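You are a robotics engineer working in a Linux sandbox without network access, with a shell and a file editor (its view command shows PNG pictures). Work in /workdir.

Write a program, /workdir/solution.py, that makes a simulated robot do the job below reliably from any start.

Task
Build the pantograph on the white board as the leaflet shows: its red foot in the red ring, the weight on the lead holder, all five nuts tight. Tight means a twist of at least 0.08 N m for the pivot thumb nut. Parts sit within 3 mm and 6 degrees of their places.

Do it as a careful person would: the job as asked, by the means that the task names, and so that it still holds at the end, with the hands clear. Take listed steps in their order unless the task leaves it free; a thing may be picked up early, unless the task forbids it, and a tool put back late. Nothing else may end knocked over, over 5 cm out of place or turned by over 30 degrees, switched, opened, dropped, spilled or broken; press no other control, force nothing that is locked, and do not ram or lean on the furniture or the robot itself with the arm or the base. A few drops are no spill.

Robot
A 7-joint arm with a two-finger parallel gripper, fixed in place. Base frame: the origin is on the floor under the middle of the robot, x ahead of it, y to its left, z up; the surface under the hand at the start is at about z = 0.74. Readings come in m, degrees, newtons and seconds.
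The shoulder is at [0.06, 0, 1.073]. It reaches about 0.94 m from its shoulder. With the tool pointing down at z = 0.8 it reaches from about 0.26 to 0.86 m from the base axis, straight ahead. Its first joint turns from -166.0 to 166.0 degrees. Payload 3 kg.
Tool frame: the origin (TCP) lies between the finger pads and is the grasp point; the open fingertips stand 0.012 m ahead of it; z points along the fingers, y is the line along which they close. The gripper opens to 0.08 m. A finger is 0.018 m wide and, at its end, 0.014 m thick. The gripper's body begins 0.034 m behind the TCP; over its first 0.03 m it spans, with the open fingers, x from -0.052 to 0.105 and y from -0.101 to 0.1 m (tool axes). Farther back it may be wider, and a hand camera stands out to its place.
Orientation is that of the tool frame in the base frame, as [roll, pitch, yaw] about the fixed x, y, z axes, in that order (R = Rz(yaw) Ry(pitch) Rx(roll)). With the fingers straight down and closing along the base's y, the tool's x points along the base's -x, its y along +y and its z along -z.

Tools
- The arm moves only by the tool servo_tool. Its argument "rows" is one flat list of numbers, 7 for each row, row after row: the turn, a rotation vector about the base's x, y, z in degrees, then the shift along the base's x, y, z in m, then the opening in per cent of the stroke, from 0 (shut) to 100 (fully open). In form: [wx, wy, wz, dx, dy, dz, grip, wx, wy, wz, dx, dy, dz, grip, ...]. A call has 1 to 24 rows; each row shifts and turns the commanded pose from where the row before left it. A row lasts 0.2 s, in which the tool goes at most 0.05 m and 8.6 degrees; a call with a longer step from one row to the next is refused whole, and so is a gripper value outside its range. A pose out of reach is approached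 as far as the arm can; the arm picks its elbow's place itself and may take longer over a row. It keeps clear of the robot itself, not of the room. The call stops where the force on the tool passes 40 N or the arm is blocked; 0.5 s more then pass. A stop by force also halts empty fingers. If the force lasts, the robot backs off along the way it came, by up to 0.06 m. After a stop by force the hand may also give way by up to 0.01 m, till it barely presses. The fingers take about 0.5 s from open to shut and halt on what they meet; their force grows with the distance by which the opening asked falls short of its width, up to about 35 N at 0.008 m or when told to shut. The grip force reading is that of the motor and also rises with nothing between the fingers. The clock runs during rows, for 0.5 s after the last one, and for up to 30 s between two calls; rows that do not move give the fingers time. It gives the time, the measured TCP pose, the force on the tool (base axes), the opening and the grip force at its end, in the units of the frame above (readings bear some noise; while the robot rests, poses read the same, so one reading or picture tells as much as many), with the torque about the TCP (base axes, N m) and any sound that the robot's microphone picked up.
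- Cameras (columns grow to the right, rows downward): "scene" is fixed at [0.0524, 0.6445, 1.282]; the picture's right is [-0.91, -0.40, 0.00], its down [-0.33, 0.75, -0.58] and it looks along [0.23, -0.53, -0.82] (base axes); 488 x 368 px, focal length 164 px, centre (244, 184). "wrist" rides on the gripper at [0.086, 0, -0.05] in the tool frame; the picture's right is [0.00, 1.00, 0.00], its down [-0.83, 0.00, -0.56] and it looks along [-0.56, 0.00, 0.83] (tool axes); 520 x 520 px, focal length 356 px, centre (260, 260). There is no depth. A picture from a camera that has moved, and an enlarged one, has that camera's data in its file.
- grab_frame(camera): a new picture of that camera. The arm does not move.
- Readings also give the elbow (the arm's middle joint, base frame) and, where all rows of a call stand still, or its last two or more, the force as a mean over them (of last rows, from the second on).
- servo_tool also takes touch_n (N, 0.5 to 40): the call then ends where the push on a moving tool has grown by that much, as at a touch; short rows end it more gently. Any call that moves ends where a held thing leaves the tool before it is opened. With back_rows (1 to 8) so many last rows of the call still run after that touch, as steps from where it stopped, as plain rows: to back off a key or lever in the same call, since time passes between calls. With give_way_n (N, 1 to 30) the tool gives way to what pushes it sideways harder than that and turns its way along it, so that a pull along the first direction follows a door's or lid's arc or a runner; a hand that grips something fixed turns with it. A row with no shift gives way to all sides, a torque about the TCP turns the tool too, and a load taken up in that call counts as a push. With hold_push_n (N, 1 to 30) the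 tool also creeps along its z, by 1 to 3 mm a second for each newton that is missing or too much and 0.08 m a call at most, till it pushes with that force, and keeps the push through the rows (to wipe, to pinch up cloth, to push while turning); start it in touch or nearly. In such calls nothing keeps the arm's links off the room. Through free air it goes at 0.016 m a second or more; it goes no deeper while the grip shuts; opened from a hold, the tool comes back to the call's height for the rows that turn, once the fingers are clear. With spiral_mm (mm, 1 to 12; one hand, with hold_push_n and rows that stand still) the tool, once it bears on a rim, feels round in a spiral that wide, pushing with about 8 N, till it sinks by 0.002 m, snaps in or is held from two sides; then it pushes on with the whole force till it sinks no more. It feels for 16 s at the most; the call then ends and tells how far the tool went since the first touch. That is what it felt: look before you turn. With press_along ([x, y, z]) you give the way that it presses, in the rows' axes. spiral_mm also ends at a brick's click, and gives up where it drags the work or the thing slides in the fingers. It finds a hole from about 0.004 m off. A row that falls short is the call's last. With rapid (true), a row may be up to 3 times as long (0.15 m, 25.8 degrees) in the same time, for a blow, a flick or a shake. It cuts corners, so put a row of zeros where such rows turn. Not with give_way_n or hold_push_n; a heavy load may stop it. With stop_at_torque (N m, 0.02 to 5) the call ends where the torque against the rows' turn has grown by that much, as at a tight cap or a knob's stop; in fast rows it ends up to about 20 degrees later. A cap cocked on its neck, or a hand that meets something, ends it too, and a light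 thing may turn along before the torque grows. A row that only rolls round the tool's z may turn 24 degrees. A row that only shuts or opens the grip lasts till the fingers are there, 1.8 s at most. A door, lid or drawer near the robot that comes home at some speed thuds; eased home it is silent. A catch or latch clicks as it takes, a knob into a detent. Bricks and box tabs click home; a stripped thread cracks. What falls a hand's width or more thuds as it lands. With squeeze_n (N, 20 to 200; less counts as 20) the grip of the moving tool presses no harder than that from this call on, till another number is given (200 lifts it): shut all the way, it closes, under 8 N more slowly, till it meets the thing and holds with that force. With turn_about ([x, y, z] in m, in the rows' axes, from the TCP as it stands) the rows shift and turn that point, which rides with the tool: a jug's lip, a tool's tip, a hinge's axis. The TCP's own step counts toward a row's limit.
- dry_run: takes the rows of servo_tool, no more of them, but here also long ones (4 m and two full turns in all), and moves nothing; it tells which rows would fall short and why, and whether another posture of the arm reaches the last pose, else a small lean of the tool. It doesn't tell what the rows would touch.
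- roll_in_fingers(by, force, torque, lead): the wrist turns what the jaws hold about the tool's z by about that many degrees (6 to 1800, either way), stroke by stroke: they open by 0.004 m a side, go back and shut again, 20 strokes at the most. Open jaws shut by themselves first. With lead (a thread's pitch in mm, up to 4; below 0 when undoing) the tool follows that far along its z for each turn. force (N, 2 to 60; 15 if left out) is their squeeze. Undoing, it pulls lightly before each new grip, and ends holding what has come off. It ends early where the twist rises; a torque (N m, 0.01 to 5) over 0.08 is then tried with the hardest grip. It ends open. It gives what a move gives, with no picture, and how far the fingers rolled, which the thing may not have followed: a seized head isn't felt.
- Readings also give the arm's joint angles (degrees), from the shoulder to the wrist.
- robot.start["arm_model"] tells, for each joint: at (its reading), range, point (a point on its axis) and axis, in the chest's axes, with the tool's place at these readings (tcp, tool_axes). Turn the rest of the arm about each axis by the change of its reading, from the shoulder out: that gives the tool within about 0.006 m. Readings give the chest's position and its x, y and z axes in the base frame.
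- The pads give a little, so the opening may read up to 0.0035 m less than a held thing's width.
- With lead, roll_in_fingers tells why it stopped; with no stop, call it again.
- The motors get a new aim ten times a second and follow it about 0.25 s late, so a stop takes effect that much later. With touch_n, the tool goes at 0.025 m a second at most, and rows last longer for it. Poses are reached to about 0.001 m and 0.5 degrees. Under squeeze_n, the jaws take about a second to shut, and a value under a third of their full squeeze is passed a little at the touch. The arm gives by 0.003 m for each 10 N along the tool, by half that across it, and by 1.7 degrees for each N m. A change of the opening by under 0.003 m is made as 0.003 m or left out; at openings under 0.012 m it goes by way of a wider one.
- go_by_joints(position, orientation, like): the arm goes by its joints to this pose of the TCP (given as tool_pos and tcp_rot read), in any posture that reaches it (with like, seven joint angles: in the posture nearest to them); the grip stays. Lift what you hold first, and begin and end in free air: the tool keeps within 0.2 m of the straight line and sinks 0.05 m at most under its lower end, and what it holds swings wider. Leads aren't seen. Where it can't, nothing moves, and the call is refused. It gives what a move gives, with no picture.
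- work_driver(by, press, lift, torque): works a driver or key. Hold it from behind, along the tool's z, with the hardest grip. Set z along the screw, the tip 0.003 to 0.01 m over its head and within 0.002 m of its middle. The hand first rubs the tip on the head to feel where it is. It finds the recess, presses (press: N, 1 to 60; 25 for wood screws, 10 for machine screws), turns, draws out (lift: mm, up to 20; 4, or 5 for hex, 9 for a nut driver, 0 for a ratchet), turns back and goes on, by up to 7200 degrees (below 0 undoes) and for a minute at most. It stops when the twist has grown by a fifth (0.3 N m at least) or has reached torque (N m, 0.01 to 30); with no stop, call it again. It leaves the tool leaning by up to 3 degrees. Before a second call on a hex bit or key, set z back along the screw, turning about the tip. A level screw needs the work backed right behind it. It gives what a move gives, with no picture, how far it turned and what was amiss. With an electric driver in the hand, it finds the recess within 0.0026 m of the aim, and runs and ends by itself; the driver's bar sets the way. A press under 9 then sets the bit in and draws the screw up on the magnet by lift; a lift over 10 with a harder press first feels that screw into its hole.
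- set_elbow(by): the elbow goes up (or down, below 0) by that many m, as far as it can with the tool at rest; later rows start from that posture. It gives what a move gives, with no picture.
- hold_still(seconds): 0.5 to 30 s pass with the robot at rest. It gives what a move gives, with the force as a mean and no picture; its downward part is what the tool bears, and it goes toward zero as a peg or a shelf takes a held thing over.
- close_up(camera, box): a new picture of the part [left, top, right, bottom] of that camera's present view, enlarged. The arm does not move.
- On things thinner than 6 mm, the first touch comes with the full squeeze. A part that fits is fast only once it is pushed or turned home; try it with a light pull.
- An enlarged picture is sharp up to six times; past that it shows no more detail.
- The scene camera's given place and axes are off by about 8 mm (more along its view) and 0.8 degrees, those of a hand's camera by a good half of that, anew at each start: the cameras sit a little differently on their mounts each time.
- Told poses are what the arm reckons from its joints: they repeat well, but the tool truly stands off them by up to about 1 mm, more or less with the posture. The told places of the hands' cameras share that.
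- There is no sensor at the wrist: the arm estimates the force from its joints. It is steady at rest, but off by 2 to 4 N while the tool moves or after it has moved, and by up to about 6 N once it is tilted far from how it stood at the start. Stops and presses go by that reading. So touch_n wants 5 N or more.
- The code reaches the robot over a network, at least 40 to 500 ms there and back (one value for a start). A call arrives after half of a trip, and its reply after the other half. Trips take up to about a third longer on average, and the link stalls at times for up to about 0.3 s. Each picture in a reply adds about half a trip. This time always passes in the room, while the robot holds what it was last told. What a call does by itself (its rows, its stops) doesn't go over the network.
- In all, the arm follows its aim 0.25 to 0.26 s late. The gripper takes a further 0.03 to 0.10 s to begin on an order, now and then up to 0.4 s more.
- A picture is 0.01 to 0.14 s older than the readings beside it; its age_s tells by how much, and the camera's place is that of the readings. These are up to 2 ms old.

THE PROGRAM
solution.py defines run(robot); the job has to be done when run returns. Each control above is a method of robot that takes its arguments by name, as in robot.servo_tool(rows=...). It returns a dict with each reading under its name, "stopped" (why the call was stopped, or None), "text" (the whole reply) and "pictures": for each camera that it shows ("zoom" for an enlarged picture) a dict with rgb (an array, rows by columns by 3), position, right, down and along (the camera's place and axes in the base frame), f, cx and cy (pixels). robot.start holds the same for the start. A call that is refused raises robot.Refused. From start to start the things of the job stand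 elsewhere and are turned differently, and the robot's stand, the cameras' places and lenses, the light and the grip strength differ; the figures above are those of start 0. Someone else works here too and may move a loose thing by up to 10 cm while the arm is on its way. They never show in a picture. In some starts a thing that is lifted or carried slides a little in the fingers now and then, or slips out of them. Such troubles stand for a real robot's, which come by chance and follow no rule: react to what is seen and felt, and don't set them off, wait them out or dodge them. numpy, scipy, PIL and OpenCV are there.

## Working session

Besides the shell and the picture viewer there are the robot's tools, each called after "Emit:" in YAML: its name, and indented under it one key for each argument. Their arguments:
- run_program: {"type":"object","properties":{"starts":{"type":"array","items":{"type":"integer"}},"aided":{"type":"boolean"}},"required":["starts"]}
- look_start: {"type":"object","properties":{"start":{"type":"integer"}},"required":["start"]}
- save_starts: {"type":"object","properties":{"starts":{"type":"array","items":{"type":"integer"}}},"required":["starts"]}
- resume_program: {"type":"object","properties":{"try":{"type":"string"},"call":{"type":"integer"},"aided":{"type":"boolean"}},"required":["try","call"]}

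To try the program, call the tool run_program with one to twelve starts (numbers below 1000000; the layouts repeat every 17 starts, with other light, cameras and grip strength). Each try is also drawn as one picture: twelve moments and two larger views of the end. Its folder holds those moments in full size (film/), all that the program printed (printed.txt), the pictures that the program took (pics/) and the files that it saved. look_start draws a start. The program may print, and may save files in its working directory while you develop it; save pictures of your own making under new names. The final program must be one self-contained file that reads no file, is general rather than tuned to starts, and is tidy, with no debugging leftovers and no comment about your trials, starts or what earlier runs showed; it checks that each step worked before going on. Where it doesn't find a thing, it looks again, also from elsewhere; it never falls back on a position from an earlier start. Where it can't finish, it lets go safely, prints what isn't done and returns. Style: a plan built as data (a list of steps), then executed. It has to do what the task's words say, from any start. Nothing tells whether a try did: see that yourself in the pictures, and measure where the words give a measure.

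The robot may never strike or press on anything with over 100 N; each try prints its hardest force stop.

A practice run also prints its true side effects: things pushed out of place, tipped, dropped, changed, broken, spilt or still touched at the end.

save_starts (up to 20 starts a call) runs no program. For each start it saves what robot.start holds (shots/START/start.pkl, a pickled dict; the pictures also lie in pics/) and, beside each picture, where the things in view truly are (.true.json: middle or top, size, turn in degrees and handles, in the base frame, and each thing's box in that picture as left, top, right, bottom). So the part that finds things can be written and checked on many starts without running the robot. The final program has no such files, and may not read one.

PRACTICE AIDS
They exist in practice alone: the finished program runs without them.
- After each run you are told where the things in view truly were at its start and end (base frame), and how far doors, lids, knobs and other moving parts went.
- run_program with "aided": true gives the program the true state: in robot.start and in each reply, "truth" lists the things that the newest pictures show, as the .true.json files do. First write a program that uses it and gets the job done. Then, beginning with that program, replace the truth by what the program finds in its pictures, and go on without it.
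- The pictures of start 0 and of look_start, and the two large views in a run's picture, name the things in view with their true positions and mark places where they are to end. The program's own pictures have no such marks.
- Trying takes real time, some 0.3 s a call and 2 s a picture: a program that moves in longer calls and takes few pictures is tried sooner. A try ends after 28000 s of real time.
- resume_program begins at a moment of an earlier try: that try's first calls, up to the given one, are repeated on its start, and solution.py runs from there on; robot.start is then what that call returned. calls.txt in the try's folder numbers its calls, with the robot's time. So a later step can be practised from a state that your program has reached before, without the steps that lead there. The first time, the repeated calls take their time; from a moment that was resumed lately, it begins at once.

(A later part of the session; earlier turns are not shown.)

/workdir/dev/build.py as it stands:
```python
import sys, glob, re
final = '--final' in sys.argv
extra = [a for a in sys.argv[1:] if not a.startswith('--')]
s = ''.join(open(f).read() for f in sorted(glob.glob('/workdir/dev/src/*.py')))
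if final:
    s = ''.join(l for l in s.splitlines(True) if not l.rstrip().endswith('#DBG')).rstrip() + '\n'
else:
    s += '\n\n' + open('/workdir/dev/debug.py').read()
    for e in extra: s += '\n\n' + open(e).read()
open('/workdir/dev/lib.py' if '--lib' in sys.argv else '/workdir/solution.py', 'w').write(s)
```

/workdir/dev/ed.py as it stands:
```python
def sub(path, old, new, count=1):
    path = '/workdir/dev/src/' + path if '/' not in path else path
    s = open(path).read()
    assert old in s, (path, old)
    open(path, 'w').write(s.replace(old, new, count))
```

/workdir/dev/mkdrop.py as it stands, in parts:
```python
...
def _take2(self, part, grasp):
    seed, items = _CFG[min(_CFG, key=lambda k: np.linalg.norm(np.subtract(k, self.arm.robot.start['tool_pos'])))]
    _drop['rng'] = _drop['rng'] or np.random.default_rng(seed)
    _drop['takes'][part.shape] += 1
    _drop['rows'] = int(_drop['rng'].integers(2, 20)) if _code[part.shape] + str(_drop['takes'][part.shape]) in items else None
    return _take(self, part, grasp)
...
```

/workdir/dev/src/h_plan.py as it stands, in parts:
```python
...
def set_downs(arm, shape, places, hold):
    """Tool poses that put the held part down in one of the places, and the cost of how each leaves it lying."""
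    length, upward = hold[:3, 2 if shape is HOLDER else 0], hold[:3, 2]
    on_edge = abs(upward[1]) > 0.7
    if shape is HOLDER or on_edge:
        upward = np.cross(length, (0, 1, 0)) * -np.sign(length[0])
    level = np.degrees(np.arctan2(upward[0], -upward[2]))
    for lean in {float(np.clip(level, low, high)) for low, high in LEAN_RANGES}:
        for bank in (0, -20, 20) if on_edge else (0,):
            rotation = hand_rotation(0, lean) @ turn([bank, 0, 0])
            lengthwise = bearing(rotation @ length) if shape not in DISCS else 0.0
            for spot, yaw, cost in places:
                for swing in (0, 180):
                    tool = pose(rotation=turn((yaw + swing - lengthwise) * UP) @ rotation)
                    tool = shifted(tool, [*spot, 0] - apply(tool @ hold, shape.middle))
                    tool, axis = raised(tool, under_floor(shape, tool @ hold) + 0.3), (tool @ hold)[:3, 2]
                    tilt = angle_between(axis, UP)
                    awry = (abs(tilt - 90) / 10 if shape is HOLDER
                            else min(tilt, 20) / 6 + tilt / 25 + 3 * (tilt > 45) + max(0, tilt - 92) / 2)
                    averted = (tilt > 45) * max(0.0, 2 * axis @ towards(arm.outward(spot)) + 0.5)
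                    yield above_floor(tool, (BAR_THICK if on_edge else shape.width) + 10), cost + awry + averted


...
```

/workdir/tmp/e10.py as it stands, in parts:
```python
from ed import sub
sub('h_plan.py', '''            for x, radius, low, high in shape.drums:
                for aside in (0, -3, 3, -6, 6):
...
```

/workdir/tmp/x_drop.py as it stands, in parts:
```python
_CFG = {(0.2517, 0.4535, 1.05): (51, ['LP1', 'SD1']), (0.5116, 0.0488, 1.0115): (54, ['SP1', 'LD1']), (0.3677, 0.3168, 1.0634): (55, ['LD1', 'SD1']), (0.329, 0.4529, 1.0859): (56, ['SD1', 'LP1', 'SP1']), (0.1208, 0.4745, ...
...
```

```bash
cd /workdir && cat dev/src/d_shapes.py dev/src/e_fit.py
```

```text
# ---------------------------------------------------------------------------------------------
# Shapes of the parts
# ---------------------------------------------------------------------------------------------

@dataclass(frozen=True, eq=False)
class Shape:
    """A part in its own frame: z is up from its underside, x runs along a bar from its first hole or stud."""
    name: str
    middle: tuple
    slabs: tuple = ()    # x from, x to, half width, z from, z to
    drums: tuple = ()    # x, radius, z from, z to
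    circles: tuple = ()  # x, radius, z, weight
    width: float = 0.0   # between the fingers
    colour: str = ""
    marks: tuple = ()    # x, radius, z and colour of rings that tell its ends apart
    top: float = 0.0     # height of its top face over the floor, as it lies in the kit
    grip: float = 0.0    # how far ahead of the TCP its middle is held
    most_lean: float = 180.0  # of the hand, while it puts the part on

    def hides(self, eye, points, skin=0.2):
        """Whether the part's own body lies on the line of sight to each point."""
        rays = points - eye + 1e-9
        hidden = np.zeros(len(points), bool)
        for x0, x1, half, z0, z1 in self.slabs:
            a = (np.array([x0, -half, z0]) + skin - eye) / rays
            b = (np.array([x1, half, z1]) - skin - eye) / rays
            enter, leave = np.minimum(a, b).max(1), np.maximum(a, b).min(1)
            hidden |= (enter < leave) & (enter < 1) & (leave > 0)
        for x, radius, z0, z1 in self.drums:
            start = eye[:2] - [x, 0]
            square = (rays[:, :2] ** 2).sum(1)
            nearest = -(rays[:, :2] @ start) / square
            spread = nearest ** 2 - (start @ start - (radius - skin) ** 2) / square
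            half = np.sqrt(spread.clip(0))
            a, b = (z0 + skin - eye[2]) / rays[:, 2], (z1 - skin - eye[2]) / rays[:, 2]
            enter, leave = np.maximum(nearest - half, np.minimum(a, b)), np.minimum(nearest + half, np.maximum(a, b))
            hidden |= (enter < leave) & (enter < 1) & (leave > 0)
        return hidden

    def edges(self, eye):
        """Points, directions and weights of the edges that show from this eye."""
        pieces = []

        def line(a, b, spacing, outward=None):
            a, b = np.array(a, float), np.array(b, float)
            count = int(np.clip(np.linalg.norm(b - a) / spacing, 2, 60))
            points = a + (np.arange(count)[:, None] + 0.5) / count * (b - a)
            points, weight = points[~self.hides(eye, points)], 1.0
            if outward is not None:
                normal = unit(np.cross(b - a, a - eye))
                normal *= np.sign(normal @ outward)
                if (normal * outward).min() < -1e-9:
                    normal, weight = unit(outward), 0.5
                points = points + ROUNDING * (normal - outward)
            pieces.append(np.c_[points, np.tile([*unit(b - a), weight], (len(points), 1))])

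        for x0, x1, half, z0, z1 in self.slabs:
            for z, up in ((z0, -1), (z1, 1)):
                for x, side in ((x0, -1), (x1, 1)):
                    line((x0, side * half, z), (x1, side * half, z), 4.0, np.array([0, side, up]))
                    line((x, 1 - half, z), (x, half - 1, z), 2.0, np.array([side, 0, up]))
        for x, radius, z0, z1 in self.drums:
            distance = np.hypot(eye[0] - x, eye[1])
            if distance > 0.25 * abs(eye[2] - z1) + radius:
                for side in (-1, 1):
                    foot = [x, 0, 0] + radius * towards(
                        bearing(eye[:2] - [x, 0]) + side * np.degrees(np.arccos(radius / distance)))
                    line(foot + z0 * UP, foot + z1 * UP, 1.5)
        for x, radius, z, weight in self.circles:
            angles = np.linspace(0, 2 * np.pi, int(12 + 3 * radius), endpoint=False)
            c, s, one = np.cos(angles), np.sin(angles), np.ones(len(angles))
            circle = np.c_[x + radius * c, radius * s, z * one, -s, c, 0 * one, weight * one]
            pieces.append(circle[~self.hides(eye, circle[:, :3])])
        edges = np.concatenate(pieces)
        return edges[:, :3], edges[:, 3:6], edges[:, 6]

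    def boxes(self):
        return np.array([((x0, -half, z0), (x1, half, z1)) for x0, x1, half, z0, z1 in self.slabs]
                        + [((x - r, -r, z0), (x + r, r, z1)) for x, r, z0, z1 in self.drums], float)

    @property
    def size(self):
        return np.ptp(self.hull(), axis=0).max()

    def core(self):
        """Points inside the part, over which its colour shows from any side."""
        if self.slabs:
            return np.linspace((15, 0, BAR_THICK / 2), (2 * self.middle[0] - 15, 0, BAR_THICK / 2), 20)
        if self is HOLDER:
            return np.linspace((0, 0, 16), (0, 0, 52), 12)
        return ring(0, 0.35 * self.width, self.middle[2] + 0.5)

    @lru_cache(maxsize=None)
    def hull(self, spacing=4.0):
        """Points all over the part's outside."""
        points = []
        for x0, x1, half, z0, z1 in self.slabs:
            points.append(box_points((x0, -half, z0), (x1, half, z1), spacing))
        for x, radius, z0, z1 in self.drums:
            points += [ring(x, share * radius, z) for share in (0.4, 1)
                       for z in np.linspace(z0, z1, int((z1 - z0) / spacing) + 2)]
        return np.concatenate(points)


def ring(x, radius, z):
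    return np.array([x, 0, z]) + radius * np.array([towards(angle) for angle in range(0, 360, 20)])


def box_points(low, high, spacing):
    axes = [np.linspace(a, b, int(np.ceil(abs(b - a) / spacing)) + 1) for a, b in zip(low, high)]
    points = np.stack(np.meshgrid(*axes), -1).reshape(-1, 3)
    return points[((points == low) | (points == high)).any(1)]


BAR_THICK, ROUNDING, STUD_TOP = 7.0, 1.2, 23.0


def stud_circles(x, base=BAR_THICK, top=STUD_TOP):
    return (x, 3.0, max(base, top - 8), 0.7), (x, 3.0, top - 1.5, 1.0), (x, 1.9, top, 1.0)


def hole_circles(x, radius, top, weight=1.5):
    return (x, radius, top, weight), (x, radius, 0.0, weight)


LONG_PALE = Shape(
    "long pale bar", (120, 0, 3.5), width=22.0, grip=4.0, colour="pale", top=15.0,
    marks=((120, 1.5, 19, "grey"), (240, 1.5, 19, "grey")),
    slabs=((-11, 251, 11, 0, 7),),
    drums=((120, 3, 7, 21.3), (240, 3, 7, 21.3), (120, 9, -8, 0), (240, 9, -8, 0)),
    circles=hole_circles(0, 3.4, 7) + stud_circles(120) + stud_circles(240))
SHORT_PALE = Shape(
    "short pale bar", (60, 0, 3.5), width=22.0, grip=4.0, colour="pale", top=15.0,
    marks=((0, 8, 7, "red"), (120, 1.5, 19, "grey")),
    slabs=((-11.3, 11.3, 11.3, -0.2, 7.2), (11.3, 131, 11, 0, 7)),
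    drums=((0, 3, 7, 21.3), (120, 3, 7, 21.3), (0, 5, -8, 0), (120, 9, -8, 0)),
    circles=stud_circles(0) + stud_circles(120))
LONG_DARK = Shape(
    "long dark bar", (120, 0, 3.5), width=22.0, grip=3.5, colour="dark", top=28.0, marks=((240, 8, 18, "brass"),),
    slabs=((-11, 253, 11, 0, 7),),
    drums=((240, 9.5, -6, 18), (214, 5, -19, 0)),
    circles=hole_circles(0, 3.4, 7) + hole_circles(120, 3.4, 7)
    + ((240, 9.5, 18, 1.0), (240, 6.3, 18, 1.0), (240, 9.5, 7, 1.0)))
SHORT_DARK = Shape(
    "short dark bar", (60, 0, 3.5), width=22.0, grip=3.5, colour="dark", top=19.0,
    slabs=((-11, 131, 11, 0, 7),),
    circles=hole_circles(0, 3.4, 7) + hole_circles(120, 3.4, 7))
WASHER = Shape(
    "washer", (0, 0, 2), width=19.0, grip=7.5, most_lean=35.0, colour="black", top=12.0, drums=((0, 9.5, 0, 4),),
    circles=((0, 9.5, 0, 1.0), (0, 9.5, 4, 1.0)) + hole_circles(0, 3.3, 4, 0.7))
NUT = Shape(
    "nut", (0, 0, 7), width=24.0, grip=6.5, most_lean=4.0, colour="brass", top=12.0,
    drums=((0, 11.9, 3.7, 11.3), (0, 11.2, 3, 12), (0, 7, 0, 3)),
    circles=((0, 11.3, 12, 1.0), (0, 11.8, 3.5, 1.0), (0, 7, 0, 1.0)) + hole_circles(0, 3.25, 12))
WEIGHT = Shape(
    "weight", (0, 0, 6), width=28.0, grip=7.5, most_lean=45.0, colour="grey", top=12.0, drums=((0, 14, 0, 12),),
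    circles=((0, 14, 0, 0.6), (0, 14, 12, 1.0)) + hole_circles(0, 4.35, 12))
HOLDER = Shape(
    "lead holder", (0, 0, 48), width=12.0, grip=6.0, colour="blue", top=48.0, marks=((0, 1.5, 76, "grey"),),
    drums=((0, 6, 10, 57), (0, 4, 57, 78), (0, 2, 0, 10)),
    circles=((0, 6, 56.5, 1.0), (0, 4, 57.5, 0.5), (0, 4, 73, 1.0), (0, 3.6, 79, 1.0)))
DISCS = (WASHER, NUT, WEIGHT)

# What the parts go onto. Each stands on the board's plane, and its middle is the point to look at.
POST_SEAT = Shape(
    "post", (0, 0, 12), drums=((0, 12, 0, 2), (0, 9, 2, 8), (0, 3, 8, 18.3)),
    circles=((0, 12, 2, 1.0), (0, 9, 8, 1.0)) + stud_circles(0, 8, 20))
RING_SEAT = Shape(
    "ring", (0, 0, 4), drums=((0, 8.5, 0, 4),), circles=((0, 8.5, 0, 0.7), (0, 8.5, 4, 1.0), (0, 5.6, 4, 1.0)))
BARE_STUD = Shape("stud", (0, 0, 24), drums=((0, 3, 15, 29.3),), circles=stud_circles(0, 15, 31))
WASHER_STUD = Shape(
    "stud with its washer", (0, 0, 24), drums=((0, 9.5, 15, 19), (0, 3, 19, 29.3)),
    circles=((0, 9.5, 19, 0.4), (0, 9.5, 15, 0.4)) + stud_circles(0, 19, 31))
STUD_TIP = Shape("stud in its hole", (0, 0, 28), drums=((0, 3, 26, 29.3),), circles=stud_circles(0, 26, 31))
POST_TIP = Shape("post in its hole", (0, 0, 17), drums=((0, 3, 15, 18.3),), circles=stud_circles(0, 15, 20))
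SLEEVE = Shape(
    "sleeve", (0, 0, 35), drums=((0, 9.5, 26, 37),), circles=((0, 9.5, 37, 1.0), (0, 6.3, 37, 1.0), (0, 9.5, 26, 0.7)))
HOLDER_TOP = Shape(
    "lead holder's top", (0, 0, 70), drums=((0, 6, 48, 57), (0, 4, 57, 78)), circles=HOLDER.circles)


# ---------------------------------------------------------------------------------------------
# Fitting shapes to pictures
# ---------------------------------------------------------------------------------------------

def colour_boost(log):
    """Stresses changes of hue over those of light and shade."""
    grey = log.mean(-1, keepdims=True)
    return ((grey + 2.5 * (log - grey)) / np.sqrt(3)).astype(np.float32)


def edge_field(image, blur, faint=0.07):
    """The doubled direction of the edge at each pixel; its length nears 1 for any clear edge."""
    smooth = cv2.GaussianBlur(image, (0, 0), blur)
    scale = 2.5 * np.hypot(blur, 1.0) / 8
    gx, gy = scale * cv2.Sobel(smooth, -1, 1, 0), scale * cv2.Sobel(smooth, -1, 0, 1)
    xx, yy, xy = (gx * gx).sum(-1), (gy * gy).sum(-1), (gx * gy).sum(-1)
    return (np.dstack([xx - yy, 2 * xy]) / (xx + yy + faint ** 2)[..., None]).astype(np.float32)


def field_of(view, blur):
    blur = round(float(np.clip(blur, 0.7, 8)) * 2) / 2
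    if blur not in view.fields:
        view.fields[blur] = edge_field(colour_boost(view.log), blur)
    return view.fields[blur]


def doubled(normals):
    return np.stack([normals[..., 0] ** 2 - normals[..., 1] ** 2, 2 * normals[..., 0] * normals[..., 1]], -1)


def pixels_per_mm(view, points):
    return view.focal / np.maximum((points - view.eye) @ view.camera[:3, 2], 20.0)


def visible_edges(view, shape, place):
    """The shape's edges that this view shows: points in its own frame, in the kit's, directions and weights."""
    local, directions, weights = shape.edges(apply(inverse(place), view.eye))
    points = apply(place, local)
    shown = view.sees(points, 3) & ~view.behind_blockers(points)
    return local[shown], points[shown], directions[shown] @ place[:3, :3].T, weights[shown]


def edge_scores(view, shape, place, offsets, tolerance):
    """How well the shape's edges lie on the picture's, from -1 to 1, for each shift of the shape."""
    _, points, directions, weights = visible_edges(view, shape, place)
    if len(points) < 8:
        return np.zeros(len(offsets))
    field = field_of(view, 0.5 * tolerance * np.median(pixels_per_mm(view, points)))
    wanted = doubled(image_normals(view, points, directions)[2]) * weights[:, None]
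    return np.einsum("ijk,jk->i", sample(field, view.project(points + offsets[:, None])), wanted) / weights.sum()


def share_shown(view, shape, place):
    return len(visible_edges(view, shape, place)[0]) / max(1, len(shape.edges(apply(inverse(place), view.eye))[0]))


def nearest_edges(view, points, directions, reach):
    """The clearest edge within reach of each point: where it is, its normal and how much it counts."""
    pixels, along, normals = image_normals(view, points, directions)
    scale = pixels_per_mm(view, points)
    span = np.maximum(reach * scale, 2.0)
    steps = np.linspace(-1, 1, 33)
    smooth = view.smooth(np.clip(np.median(span) / 8, 0.7, 3.0))
    across = pixels[:, None] + (span[:, None] * steps)[..., None] * normals[:, None]
    half = np.maximum(span / 8, 1.0)[:, None, None] * normals[:, None]
    side = np.maximum(0.25 * scale, 1.0)[:, None, None] * along[:, None]
    change = sum(sample(smooth, across + half + k * side) - sample(smooth, across - half + k * side) for k in (-1, 0, 1))
    strength = np.linalg.norm(change, axis=-1) / 3
    crest = np.zeros(strength.shape, bool)
    crest[:, 1:-1] = (strength[:, 1:-1] >= strength[:, :-2]) & (strength[:, 1:-1] > strength[:, 2:])
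    merit = crest * np.sqrt(strength) * np.exp(-0.8 * steps ** 2)
    index = merit.argmax(1)
    contrast = (crest * strength)[np.arange(len(index)), index]
    offset = span * (peak_offsets(strength, index) / 16 - 1)
    return pixels + offset[:, None] * normals, normals, contrast ** 2 / (contrast ** 2 + 0.04 ** 2)


def moved(place, pivot, x):
    """The pose after a shift and a turn about the pivot, both in the shape's own axes."""
    rotation = turn(x[3:])
    return place @ pose(x[:3] + pivot - rotation @ pivot, rotation)


def refine(views, shape, place, doubt, reaches=(1.6, 1.0, 0.6, 0.4), expected=None):
    """Draws the shape onto the nearest edges. Doubt is how far it may shift and turn from the expected pose."""
    pivot, doubt = np.array(shape.middle, float), np.asarray(doubt, float)
    expected = place if expected is None else expected
    change = inverse(expected) @ place
    x = np.r_[apply(change, pivot) - pivot, turn_of(change[:3, :3])]
    for reach in reaches:
        place, seen = moved(expected, pivot, x), []
        for view in views:
            local, points, directions, weights = visible_edges(view, shape, place)
            if len(points) >= 8:
                pixels, normals, clear = nearest_edges(view, points, directions, reach)
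                scale = pixels_per_mm(view, points)
                seen.append((view, local, pixels, normals / scale[:, None], weights * clear / (0.15 ** 2 + scale ** -2)))
        if not seen:
            break

        def misses(y):
            there = moved(expected, pivot, y)
            return np.concatenate([((v.project(apply(there, p)) - q) * n).sum(1) for v, p, q, n, _ in seen])

        weights = np.concatenate([s[4] for s in seen])
        for _ in range(4):
            miss = misses(x)
            slope = np.stack([(misses(x + 0.01 * e) - miss) / 0.01 for e in np.eye(6)], 1)
            trust = weights / (1 + (miss / (0.35 * reach)) ** 2) ** 2
            x = x - np.linalg.solve(slope.T @ (slope * trust[:, None]) + np.diag(doubt ** -2.0),
                                    slope.T @ (miss * trust) + x / doubt ** 2)
    return moved(expected, pivot, x)


def agreement(views, shape, place, tolerance=0.3):
    """The share of the shape's edges that have a like edge of the pictures right on them."""
    hits = total = 0.0
    for view in views:
        _, points, directions, weights = visible_edges(view, shape, place)
        if len(points) >= 8:
            scale = pixels_per_mm(view, points)
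            found, normals, clear = nearest_edges(view, points, directions, 2 * tolerance)
            miss = np.linalg.norm(found - view.project(points), axis=1) / np.maximum(tolerance * scale, 1.0)
            aligned = (sample(field_of(view, 0.2 * np.median(scale)), found[None])[0] * doubled(normals)).sum(1)
            hits += (weights * clear * np.exp(-0.5 * miss ** 4) * (2.5 * aligned).clip(0, 1)).sum()
            total += weights.sum()
    return hits / max(total, 15.0)


def lattice(extents, step, axes=np.eye(3)):
    """Shifts by whole steps, up to these extents either way along the axes."""
    ticks = [step * np.arange(-(extent // step), extent // step + 1) for extent in extents]
    return np.stack(np.meshgrid(*ticks), -1).reshape(-1, 3) @ axes.T


def best_shift(views, shape, place, offsets, step):
    scores = sum(edge_scores(view, shape, place, offsets, step) for view in views)
    return scores.max(), shifted(place, offsets[scores.argmax()])


def best_fit(views, shape, coarse, doubt, step, tries, expected=None, judge=agreement):
    """Refines the best few of the scored poses. Returns the one that agrees best with the views, and how well."""
    coarse = sorted(coarse, key=lambda entry: -entry[0])[:tries]
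    reaches = [reach for reach in (4.0, 2.5, 1.6, 1.0, 0.6, 0.4) if reach <= 2 * step]
    fits = [refine(views, shape, guess, doubt, reaches, expected) for _, guess in coarse]
    scores = [judge(views, shape, fit) for fit in fits]
    return fits[int(np.argmax(scores))], max(scores)


def locate_near(views, shape, expected, extents, doubt, swings=(0,)):
    """The shape's pose within the extents of the expected one, along the kit's axes, and its agreement."""
    guesses = [posed(shape, apply(expected, shape.middle), turn(swing * UP) @ expected[:3, :3]) for swing in swings]
    coarse = [best_shift(views, shape, guess, lattice(extents, 0.8), 0.8) for guess in guesses]
    return best_fit(views, shape, coarse, doubt, 0.8, 3, expected)


def locate(views, shape, guesses, across, along, doubt, step=1.0, tries=3, judge=agreement):
    """The pose near one of the guesses, across and along the line of sight, that fits best, and its agreement."""
    outline = apply(guesses[0], shape.hull(20.0))
    views = sorted(views, key=lambda view: -round(view.sees(outline).mean(), 1))

    def sight(place):
        ray = unit(apply(place, shape.middle) - views[0].eye)
        side = unit(np.cross(views[0].camera[:3, 1], ray))
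        return np.array([side, np.cross(ray, side), ray]).T

    coarse = []
    for guess in guesses:
        guess = best_shift(views[:1], shape, guess, lattice((across, across, 0), step, sight(guess)), step)[1]
        coarse.append(best_shift(views, shape, guess, lattice((step, 0, along), step, sight(guess)), step))
    return best_fit(views, shape, coarse, doubt, step, tries, judge=judge)


def locate_in_hand(view, shape, hold):
    """The pose of a part that may have slid and tipped between the pads since it sat there so, and its agreement."""
    pads = apply(inverse(hold), (0, 0, shape.grip))

    def tipped(turns):
        return [moved(view.tool @ hold, pads, np.r_[0, 0, 0, turned]) for turned in turns]

    sideways = (0, 0, 1) if shape.slabs else (4, 0, 0)
    near = locate([view], shape, tipped([(0, 0, 0)]), 2.4, 0, [1.5, 1, 0.5, 0.5, 2, 0.5], 0.8, 1)
    if near[1] > 0.78:
        return near
    offsets = lattice((10, 1, 10), 1.0, view.tool[:3, :3])
    coarse = [best_shift([view], shape, guess, offsets, 1.0) for guess in tipped((0, p, 0) for p in range(-30, 31, 2))]
    coarse += [best_shift([view], shape, guess, lattice((3, 2, 3), 1.0, view.tool[:3, :3]), 1.0)
               for guess in tipped(k * np.array(sideways) + (0, p, 0) for k in (-1, 1) for p in (-2, 0, 2))]
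    far = best_fit([view], shape, coarse, [4, 1, 4, 2, 6, 1], 1.0, 6)
    return far if far[1] > near[1] + 0.05 else near


def upright(axis):
    """The least turn that takes the z axis to this axis."""
    hinge = np.cross(UP, axis)
    return turn(angle_between(UP, axis) * (unit(hinge) if np.linalg.norm(hinge) > 1e-6 else np.array([1.0, 0, 0])))


def posed(shape, middle, rotation):
    return pose(np.asarray(middle) - rotation @ np.array(shape.middle, float), rotation)


def all_directions(count):
    z = 1 - 2 * np.arange(count) / (count - 1)
    return [np.sqrt(1 - h * h) * towards(137.508 * k) + h * UP for k, h in enumerate(z)]
```

```bash
cd /workdir && head -1 tmp/x_drop.py && PYTHONPATH=dev python3 - <<'E'
from ed import sub
sub('h_plan.py', """                            else min(tilt, 20) / 6 + tilt / 25 + 3 * (tilt > 45) + max(0, tilt - 92) / 2)""",
"""                            else min(tilt, 20) / 6 + tilt / 25 + 3 * (tilt > 45) + 3 * (on_edge and tilt > 80)
                            + max(0, tilt - 92) / 2)""")
E
python3 dev/build.py --lib && (time python3 tmp/g2.py 1) 2>&1 | cut -c1-150 | tail -70; for s in 51 54 55 56 57 58 59 60 61 63 66 67; do echo == $s; tail -n 6 runs/027_start$s/printed.txt | cut -c1-150; done
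```

```text
_CFG = {(0.2517, 0.4535, 1.05): (51, ['LP1', 'SD1']), (0.5116, 0.0488, 1.0115): (54, ['SP1', 'LD1']), (0.3677, 0.3168, 1.0634): (55, ['LD1', 'SD1']), (0.329, 0.4529, 1.0859): (56, ['SD1', 'LP1', 'SP1']), (0.1208, 0.4745, 1.0087): (58, ['W1', 'W4', 'N3', 'N6', 'H1', 'G1']), (0.5295, -0.0223, 1.037): (59, ['W2', 'N2', 'N5', 'H1', 'G1']), (0.4204, 0.2421, 1.094): (60, ['W1', 'W3', 'N1', 'N4', 'H1', 'G1']), (0.4354, 0.214, 1.0852): (66, ['W3', 'W5', 'N4', 'N6', 'H1', 'G1']), (0.5387, 0.0607, 1.0751): (57, []), (0.4843, 0.0239, 0.9982): (61, []), (0.0381, 0.3757, 1.0208): (63, []), (0.3778, -0.0129, 1.0633): (67, [])}
long pale bar [ 78.7 -72.6  11. ] yaw -18 roll -90
   take lean 50 w 6 open 26 way [0. 0. 0.] -> [ 0.  15.  12.1] yaw -0 put lean -38 tilt 2 low 0.3  3.1s
   direct: lean 0 way [0. 0. 0.] 0.2s
long pale bar [-93.7 -94.8  11. ] yaw -89 roll -90
   take lean -27 w 6 open 26 way [0. 0. 0.] -> [ 0. 15. 13.] yaw 0 put lean 54 tilt 9 low 0.3  1.8s
   direct: lean 0 way [0. 0. 0.] 0.2s
long pale bar [-98.6 -37.4  11. ] yaw -76 roll -90
   take lean 50 w 6 open 26 way [0. 0. 0.] -> [ 0.  15.  12.1] yaw -0 put lean -38 tilt 2 low 0.3  2.2s
   direct: lean 0 way [0. 0. 0.] 0.2s
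short pale bar [87.1 -1.9 11.7] yaw 42 roll 117
   take lean -12 w 6 open 26 way [0. 0. 0.] -> [90.   0.  14.4] yaw -60 put lean 54 tilt 51 low 0.3  1.7s
   take lean 50 w 6 open 26 way [0. 0. 0.] -> [90.   0.  12.1] yaw -90 put lean -38 tilt 2 low 0.3  7.3s
   direct: lean -0 way [0. 0. 0.] 0.2s
short pale bar [-303.2   21.9    1.7] yaw -53 roll -117
   take lean -12 w 6 open 26 way [0. 0. 0.] -> [90.   0.  14.4] yaw 120 put lean 54 tilt 51 low 0.3  1.2s
   take lean 50 w 6 open 26 way [0. 0. 0.] -> [90.   0.  12.1] yaw 90 put lean -38 tilt 2 low 0.3  7.2s
   direct: lean -0 way [0. 0. 0.] 0.2s
short pale bar [-218.2   59.6    8.4] yaw -177 roll 90
   take lean 0 w 6 open 26 way [0. 0. 0.] -> [90.   0.  14.8] yaw 120 put lean 54 tilt 36 low 0.3  4.6s
   take lean 50 w 6 open 26 way [0. 0. 0.] -> [ 75.  -30.   12.1] yaw 150 put lean -38 tilt 2 low 0.3  7.2s
   direct: lean 0 way [0. 0. 0.] 0.2s
long dark bar [185.   70.    4.9] yaw 152 roll 180
   take lean 50 w 10 open 30 way [0. 0. 0.] -> [-300.   -60.     1.4] yaw -120 put lean -38 tilt 92 low 0.3  2.1s
   take lean -27 w 19 open 39 way [0. 0. 0.] -> [-330.   -75.    12.8] yaw -90 put lean 54 tilt 9 low 0.3  1.4s
   direct: lean 3 way [0. 0. 0.] 0.2s
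long dark bar [155.  -39.8   4.5] yaw -111 roll 180
   take lean 50 w 10 open 30 way [0. 0. 0.] -> [-300.   -60.     1.4] yaw -120 put lean -38 tilt 92 low 0.3  3.3s
   take lean -27 w 19 open 39 way [0. 0. 0.] -> [-330.   -75.    12.8] yaw -90 put lean 54 tilt 9 low 0.3  1.5s
   direct: lean 3 way [0. 0. 0.] 0.2s
long dark bar [161.  -98.9  11.8] yaw 94 roll 72
   take lean 50 w 19 open 39 way [0. 0. 0.] -> [-300.   -60.    12.8] yaw -120 put lean -22 tilt 0 low 0.3  2.4s
   direct: lean 5 way [0. 0. 0.] 0.3s
short dark bar [253.1  24.2   6.5] yaw 155 roll -90
   take lean 0 w 7 open 27 way [0. 0. 0.] -> [-285.     0.     3.9] yaw -120 put lean 5 tilt 70 low 2.0  2.2s
   direct: lean 0 way [0. 0. 0.] 0.3s
short dark bar [263.7  32.6   1. ] yaw 46 roll -90
   take lean -0 w 7 open 27 way [0. 0. 0.] -> [-285.     0.     3.2] yaw -120 put lean 0 tilt 70 low 1.7  1.0s
   direct: lean 0 way [0. 0. 0.] 0.3s
short dark bar [152.2 -14.8  11. ] yaw 132 roll 90
   rake None 0.2s
short pale bar [10.2 44.3 11.7] yaw -145 roll -117
   take lean -12 w 6 open 26 way [0. 0. 0.] -> [90.   0.  14.4] yaw 120 put lean 54 tilt 51 low 0.3  1.4s
   take lean 50 w 6 open 26 way [0. 0. 0.] -> [90.   0.  12.1] yaw 90 put lean -38 tilt 2 low 0.3  6.9s
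   direct: lean -0 way [0. 0. 0.] 0.2s
short pale bar [64.6 31.  11.7] yaw -180 roll -117
   take lean -12 w 6 open 26 way [0. 0. 0.] -> [90.   0.  14.4] yaw 120 put lean 54 tilt 51 low 0.3  1.5s
   take lean 50 w 6 open 26 way [0. 0. 0.] -> [90.   0.  12.1] yaw 90 put lean -38 tilt 2 low 0.3  7.6s
   direct: lean -0 way [0. 0. 0.] 0.2s
short pale bar [-230.3   59.8    7.1] yaw 140 roll 90
   take lean -27 w 6 open 26 way [0. 0. 0.] -> [75.  0. 13.] yaw 90 put lean 54 tilt 9 low 0.3  4.8s
   direct: lean -0 way [0. 0. 0.] 0.3s
long dark bar [130.7 -81.4  11.5] yaw -93 roll 72
   take lean -0 w 7 open 27 way [0. 0. 0.] -> [-300.  -60.    8.] yaw 60 put lean 0 tilt 52 low 0.3  1.5s
   take lean 0 w 19 open 39 way [0. 0. 0.] -> [-330.   -75.    11.4] yaw 90 put lean 54 tilt 36 low 0.3  1.5s
   take lean 50 w 19 open 39 way [0. 0. 0.] -> [-300.  -60.   13.] yaw -120 put lean -38 tilt 2 low 0.3  1.2s
long dark bar [ 64.6 -59.8   8.7] yaw 50 roll 180
   take lean 50 w 10 open 30 way [0. 0. 0.] -> [-300.   -60.     1.4] yaw -120 put lean -38 tilt 92 low 0.3  3.5s
   take lean 50 w 19 open 39 way [0. 0. 0.] -> [-300.  -60.   13.] yaw -120 put lean -38 tilt 2 low 0.3  1.5s
   direct: lean 5 way [0. 0. 0.] 0.3s
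long dark bar [126.1   9.5  11. ] yaw -70 roll 90
   take lean 12 w 19 open 39 way [0. 0. 0.] -> [-300.   -60.    10.7] yaw -120 put lean -38 tilt 40 low 0.3  1.9s
   take lean -27 w 19 open 39 way [0. 0. 0.] -> [-330.   -75.    13.3] yaw 90 put lean 54 tilt 9 low 0.3  1.6s
   direct: lean -5 way [0. 0. 0.] 0.2s

real	1m30.151s
user	1m30.154s
sys	0m0.152s
== 51
long pale bar on the post: the long pale bar cannot be taken as it lies
long pale bar on the post: the long pale bar cannot be taken as it lies
long pale bar on the post: the long pale bar cannot be taken as it lies
long pale bar on the post: no long pale bar was found
Giving up: 10 attempts failed
Not done: long pale bar on the post
== 54
long pale bar on the post: the hand did not get there: out of reach
long pale bar on the post: the long pale bar is no longer where it was
long pale bar on the post: the long pale bar is no longer where it was
long pale bar on the post: the long pale bar is no longer where it was
Giving up: 10 attempts failed
Not done: long pale bar on the post
== 55
forced drop long dark bar [103.  82.  72.]
long dark bar on the top and right studs: the long dark bar is not in the fingers
long dark bar on the top and right studs: the long dark bar is not in the fingers
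forced drop short dark bar [-92. -59.  74.]
short dark bar on the left and red studs: the short dark bar is not in the fingers
== 56
short pale bar with its red foot in the ring: the short pale bar cannot be taken as it lies
short pale bar with its red foot in the ring: the short pale bar did not go onto the ring
short pale bar with its red foot in the ring: the short pale bar cannot be taken as it lies
long dark bar on the top and right studs: the long dark bar did not go onto the stud with its washer
forced drop short dark bar [ 105. -113.   60.]
short dark bar on the left and red studs: the short dark bar is not in the fingers
== 57
nut tight on the top stud: the nut is not in the fingers
weight on the lead holder: the weight is not in the fingers
== 58
nut tight on the red stud: the hand has no room to take the nut
nut tight on the red stud: the hand has no room to take the nut
nut tight on the red stud: the hand has no room to take the nut
nut tight on the red stud: the hand has no room to take the nut
Giving up: 10 attempts failed
Not done: nut tight on the red stud
== 59
long pale bar on the post: the hand did not get there: out of reach
long pale bar on the post: the washer is no longer in its place
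long pale bar on the post: the hand did not get there: out of reach
long pale bar on the post: the hand did not get there: out of reach
Giving up: 10 attempts failed
Not done: long pale bar on the post
== 60
lead holder in the sleeve: no lead holder was found
lead holder in the sleeve: no lead holder was found
lead holder in the sleeve: no lead holder was found
lead holder in the sleeve: no lead holder was found
Giving up: 10 attempts failed
Not done: lead holder in the sleeve
== 61
nut tight on the post: no nut was found
nut tight on the post: the nut is no longer where it was
nut tight on the post: the hand has no room to take the nut
nut tight on the post: no nut was found
Giving up: 10 attempts failed
Not done: nut tight on the post
== 63
nut tight on the left stud: the stud in its hole is not seen in its place
nut tight on the left stud: the stud in its hole is not seen in its place
nut tight on the left stud: the stud in its hole is not seen in its place
nut tight on the left stud: the stud in its hole is not seen in its place
Giving up: 10 attempts failed
Not done: nut tight on the left stud
== 66
washer on the right stud: no washer was found
washer on the right stud: the hand did not get there: out of reach
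washer on the right stud: the hand has no room to fit the washer
washer on the right stud: the hand did not get there: out of reach
Giving up: 10 attempts failed
Not done: washer on the right stud
== 67
washer on the top stud: the hand did not get there: stopped in row 2: the arm was blocked; the commanded pose is now the measured one
washer on the top stud: the hand did not get there: stopped in row 18: the arm was blocked; the commanded pose is now the measured one
washer on the top stud: the hand did not get there: stopped in row 3: the arm was blocked; the commanded pose is now the measured one
washer on the top stud: the hand did not get there: stopped in row 3: the arm was blocked (hand on something outside); the commanded pose is now the m
Giving up: 10 attempts failed
Not done: washer on the top stud
```

```bash
cd /workdir && python3 - <<'E'
s=open('dev/mkdrop.py').read()
s=s.replace("""    seed, items = _CFG[min(_CFG, key=lambda k: np.linalg.norm(np.subtract(k, self.arm.robot.start['tool_pos'])))]
""","""    seed, items = next((v for k, v in _CFG.items() if np.linalg.norm(np.subtract(k, self.arm.robot.start['tool_pos'])) < 0.002), (0, []))
""")
open('dev/mkdrop.py','w').write(s)
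E
python3 dev/mkdrop.py 51:LP1,SD1 54:SP1,LD1 58:W1,W4,N3,N6,H1,G1 59:W2,N2,N5,H1,G1 60:W1,W3,N1,N4,H1,G1 66:W3,W5,N4,N6,H1,G1 && python3 dev/build.py tmp/x_drop.py && python3 -m py_compile solution.py && cat > dev/names.py <<'E'
"""crude undefined / unused name check"""
import ast, sys, builtins, re
src = open(sys.argv[1] if len(sys.argv) > 1 else '/workdir/solution.py').read()
tree = ast.parse(src)
import symtable
top = symtable.symtable(src, 'x', 'exec')
defined = {s.get_name() for s in top.get_symbols() if s.is_assigned() or s.is_imported() or s.is_namespace()}
used = set()
def walk(t):
    for s in t.get_symbols():
        if s.is_referenced() and (s.is_global() or t is top):
            used.add(s.get_name())
            if s.get_name() not in defined and not hasattr(builtins, s.get_name()): print('UNDEFINED', s.get_name(), 'in', t.get_name())
        if t is not top and t.get_type() == 'function' and s.is_local() and not s.is_referenced() and not s.get_name().startswith(('_', '.')) and s.get_name() != 'self':
            if not any(s.get_name() in [x.get_name() for x in c.get_symbols()] or any(s.get_name() in [x.get_name() for x in cc.get_symbols()] for cc in c.get_children()) for c in t.get_children()): print('unused local', s.get_name(), 'in', t.get_name())
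    for c in t.get_children(): walk(c)
walk(top)
print('unused globals', sorted(defined - used))
attrs = {n.attr for n in ast.walk(tree) if isinstance(n, ast.Attribute) and isinstance(n.ctx, ast.Load)}
stored = {n.attr for n in ast.walk(tree) if isinstance(n, ast.Attribute) and isinstance(n.ctx, ast.Store)}
members = set()
for c in ast.walk(tree):
    if isinstance(c, ast.ClassDef):
        for f in c.body:
            if isinstance(f, ast.FunctionDef): members.add(f.name)
            if isinstance(f, ast.AnnAssign): members.add(f.target.id)
print('unused members', sorted(m for m in (members | stored) - attrs if not m.startswith('__')))
own = {n.attr for n in ast.walk(tree) if isinstance(n, ast.Attribute) and isinstance(n.value, (ast.Name, ast.Attribute)) and (getattr(n.value, 'id', None) or getattr(n.value, 'attr', None)) in ('self', 'arm', 'bench', 'builder', 'part', 'step', 'shape', 'view', 'grasp')}
print('unknown members', sorted(own - members - stored))
print('long lines', [i + 1 for i, l in enumerate(src.splitlines()) if len(l) > 124][:30])
E
python3 dev/names.py
```

```text
unused local push in wind
unused local directions in calibrate
unused local reach in calibrate
unused local ring_top in misses
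unused local x in hull
unused local radius in hull
unused local spacing in box_points
unused local there in misses
unused local step in lattice
unused local views in best_fit
unused local shape in best_fit
unused local doubt in best_fit
unused local step in best_fit
unused local expected in best_fit
unused local judge in best_fit
unused local reaches in best_fit
unused local extents in locate_near
unused local offsets in locate_in_hand
unused local points in tray_tone
unused local points in colour_at
unused local colour in colour_at
unused local tone in colour_at
unused local grid in spot_round
unused local grid in spot_bar
unused local along in spot_bar
unused local half in hand_boxes
unused local a in fixed_points
unused local b in fixed_points
unused local z in fixed_points
unused local middle in settled
unused local yaw in settled
unused local roll in settled
unused local pitches in raised_up
unused local shape in loose
unused local ranked in believed
unused local shape in believed
unused local rival in confirm
unused local score in explained
unused local goal in placings
unused local best in free_places
unused local level in set_downs
unused local inward in travel
unused local avoid in look
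unused local merit in seat_viewpoints
unused local nut in start_thread
unused local builder in is_done
unused local shapes in restore
unused globals ['copy', 'os', 'restore', 'run', 'state_of']
unused members []
unknown members ['__dict__']
long lines [605, 1542, 1802, 1940, 2123, 2376, 2379, 2388, 2397, 2398, 2403, 2406, 2409, 2414, 2417, 2418, 2424, 2439, 2441, 2445, 2448, 2465]
```

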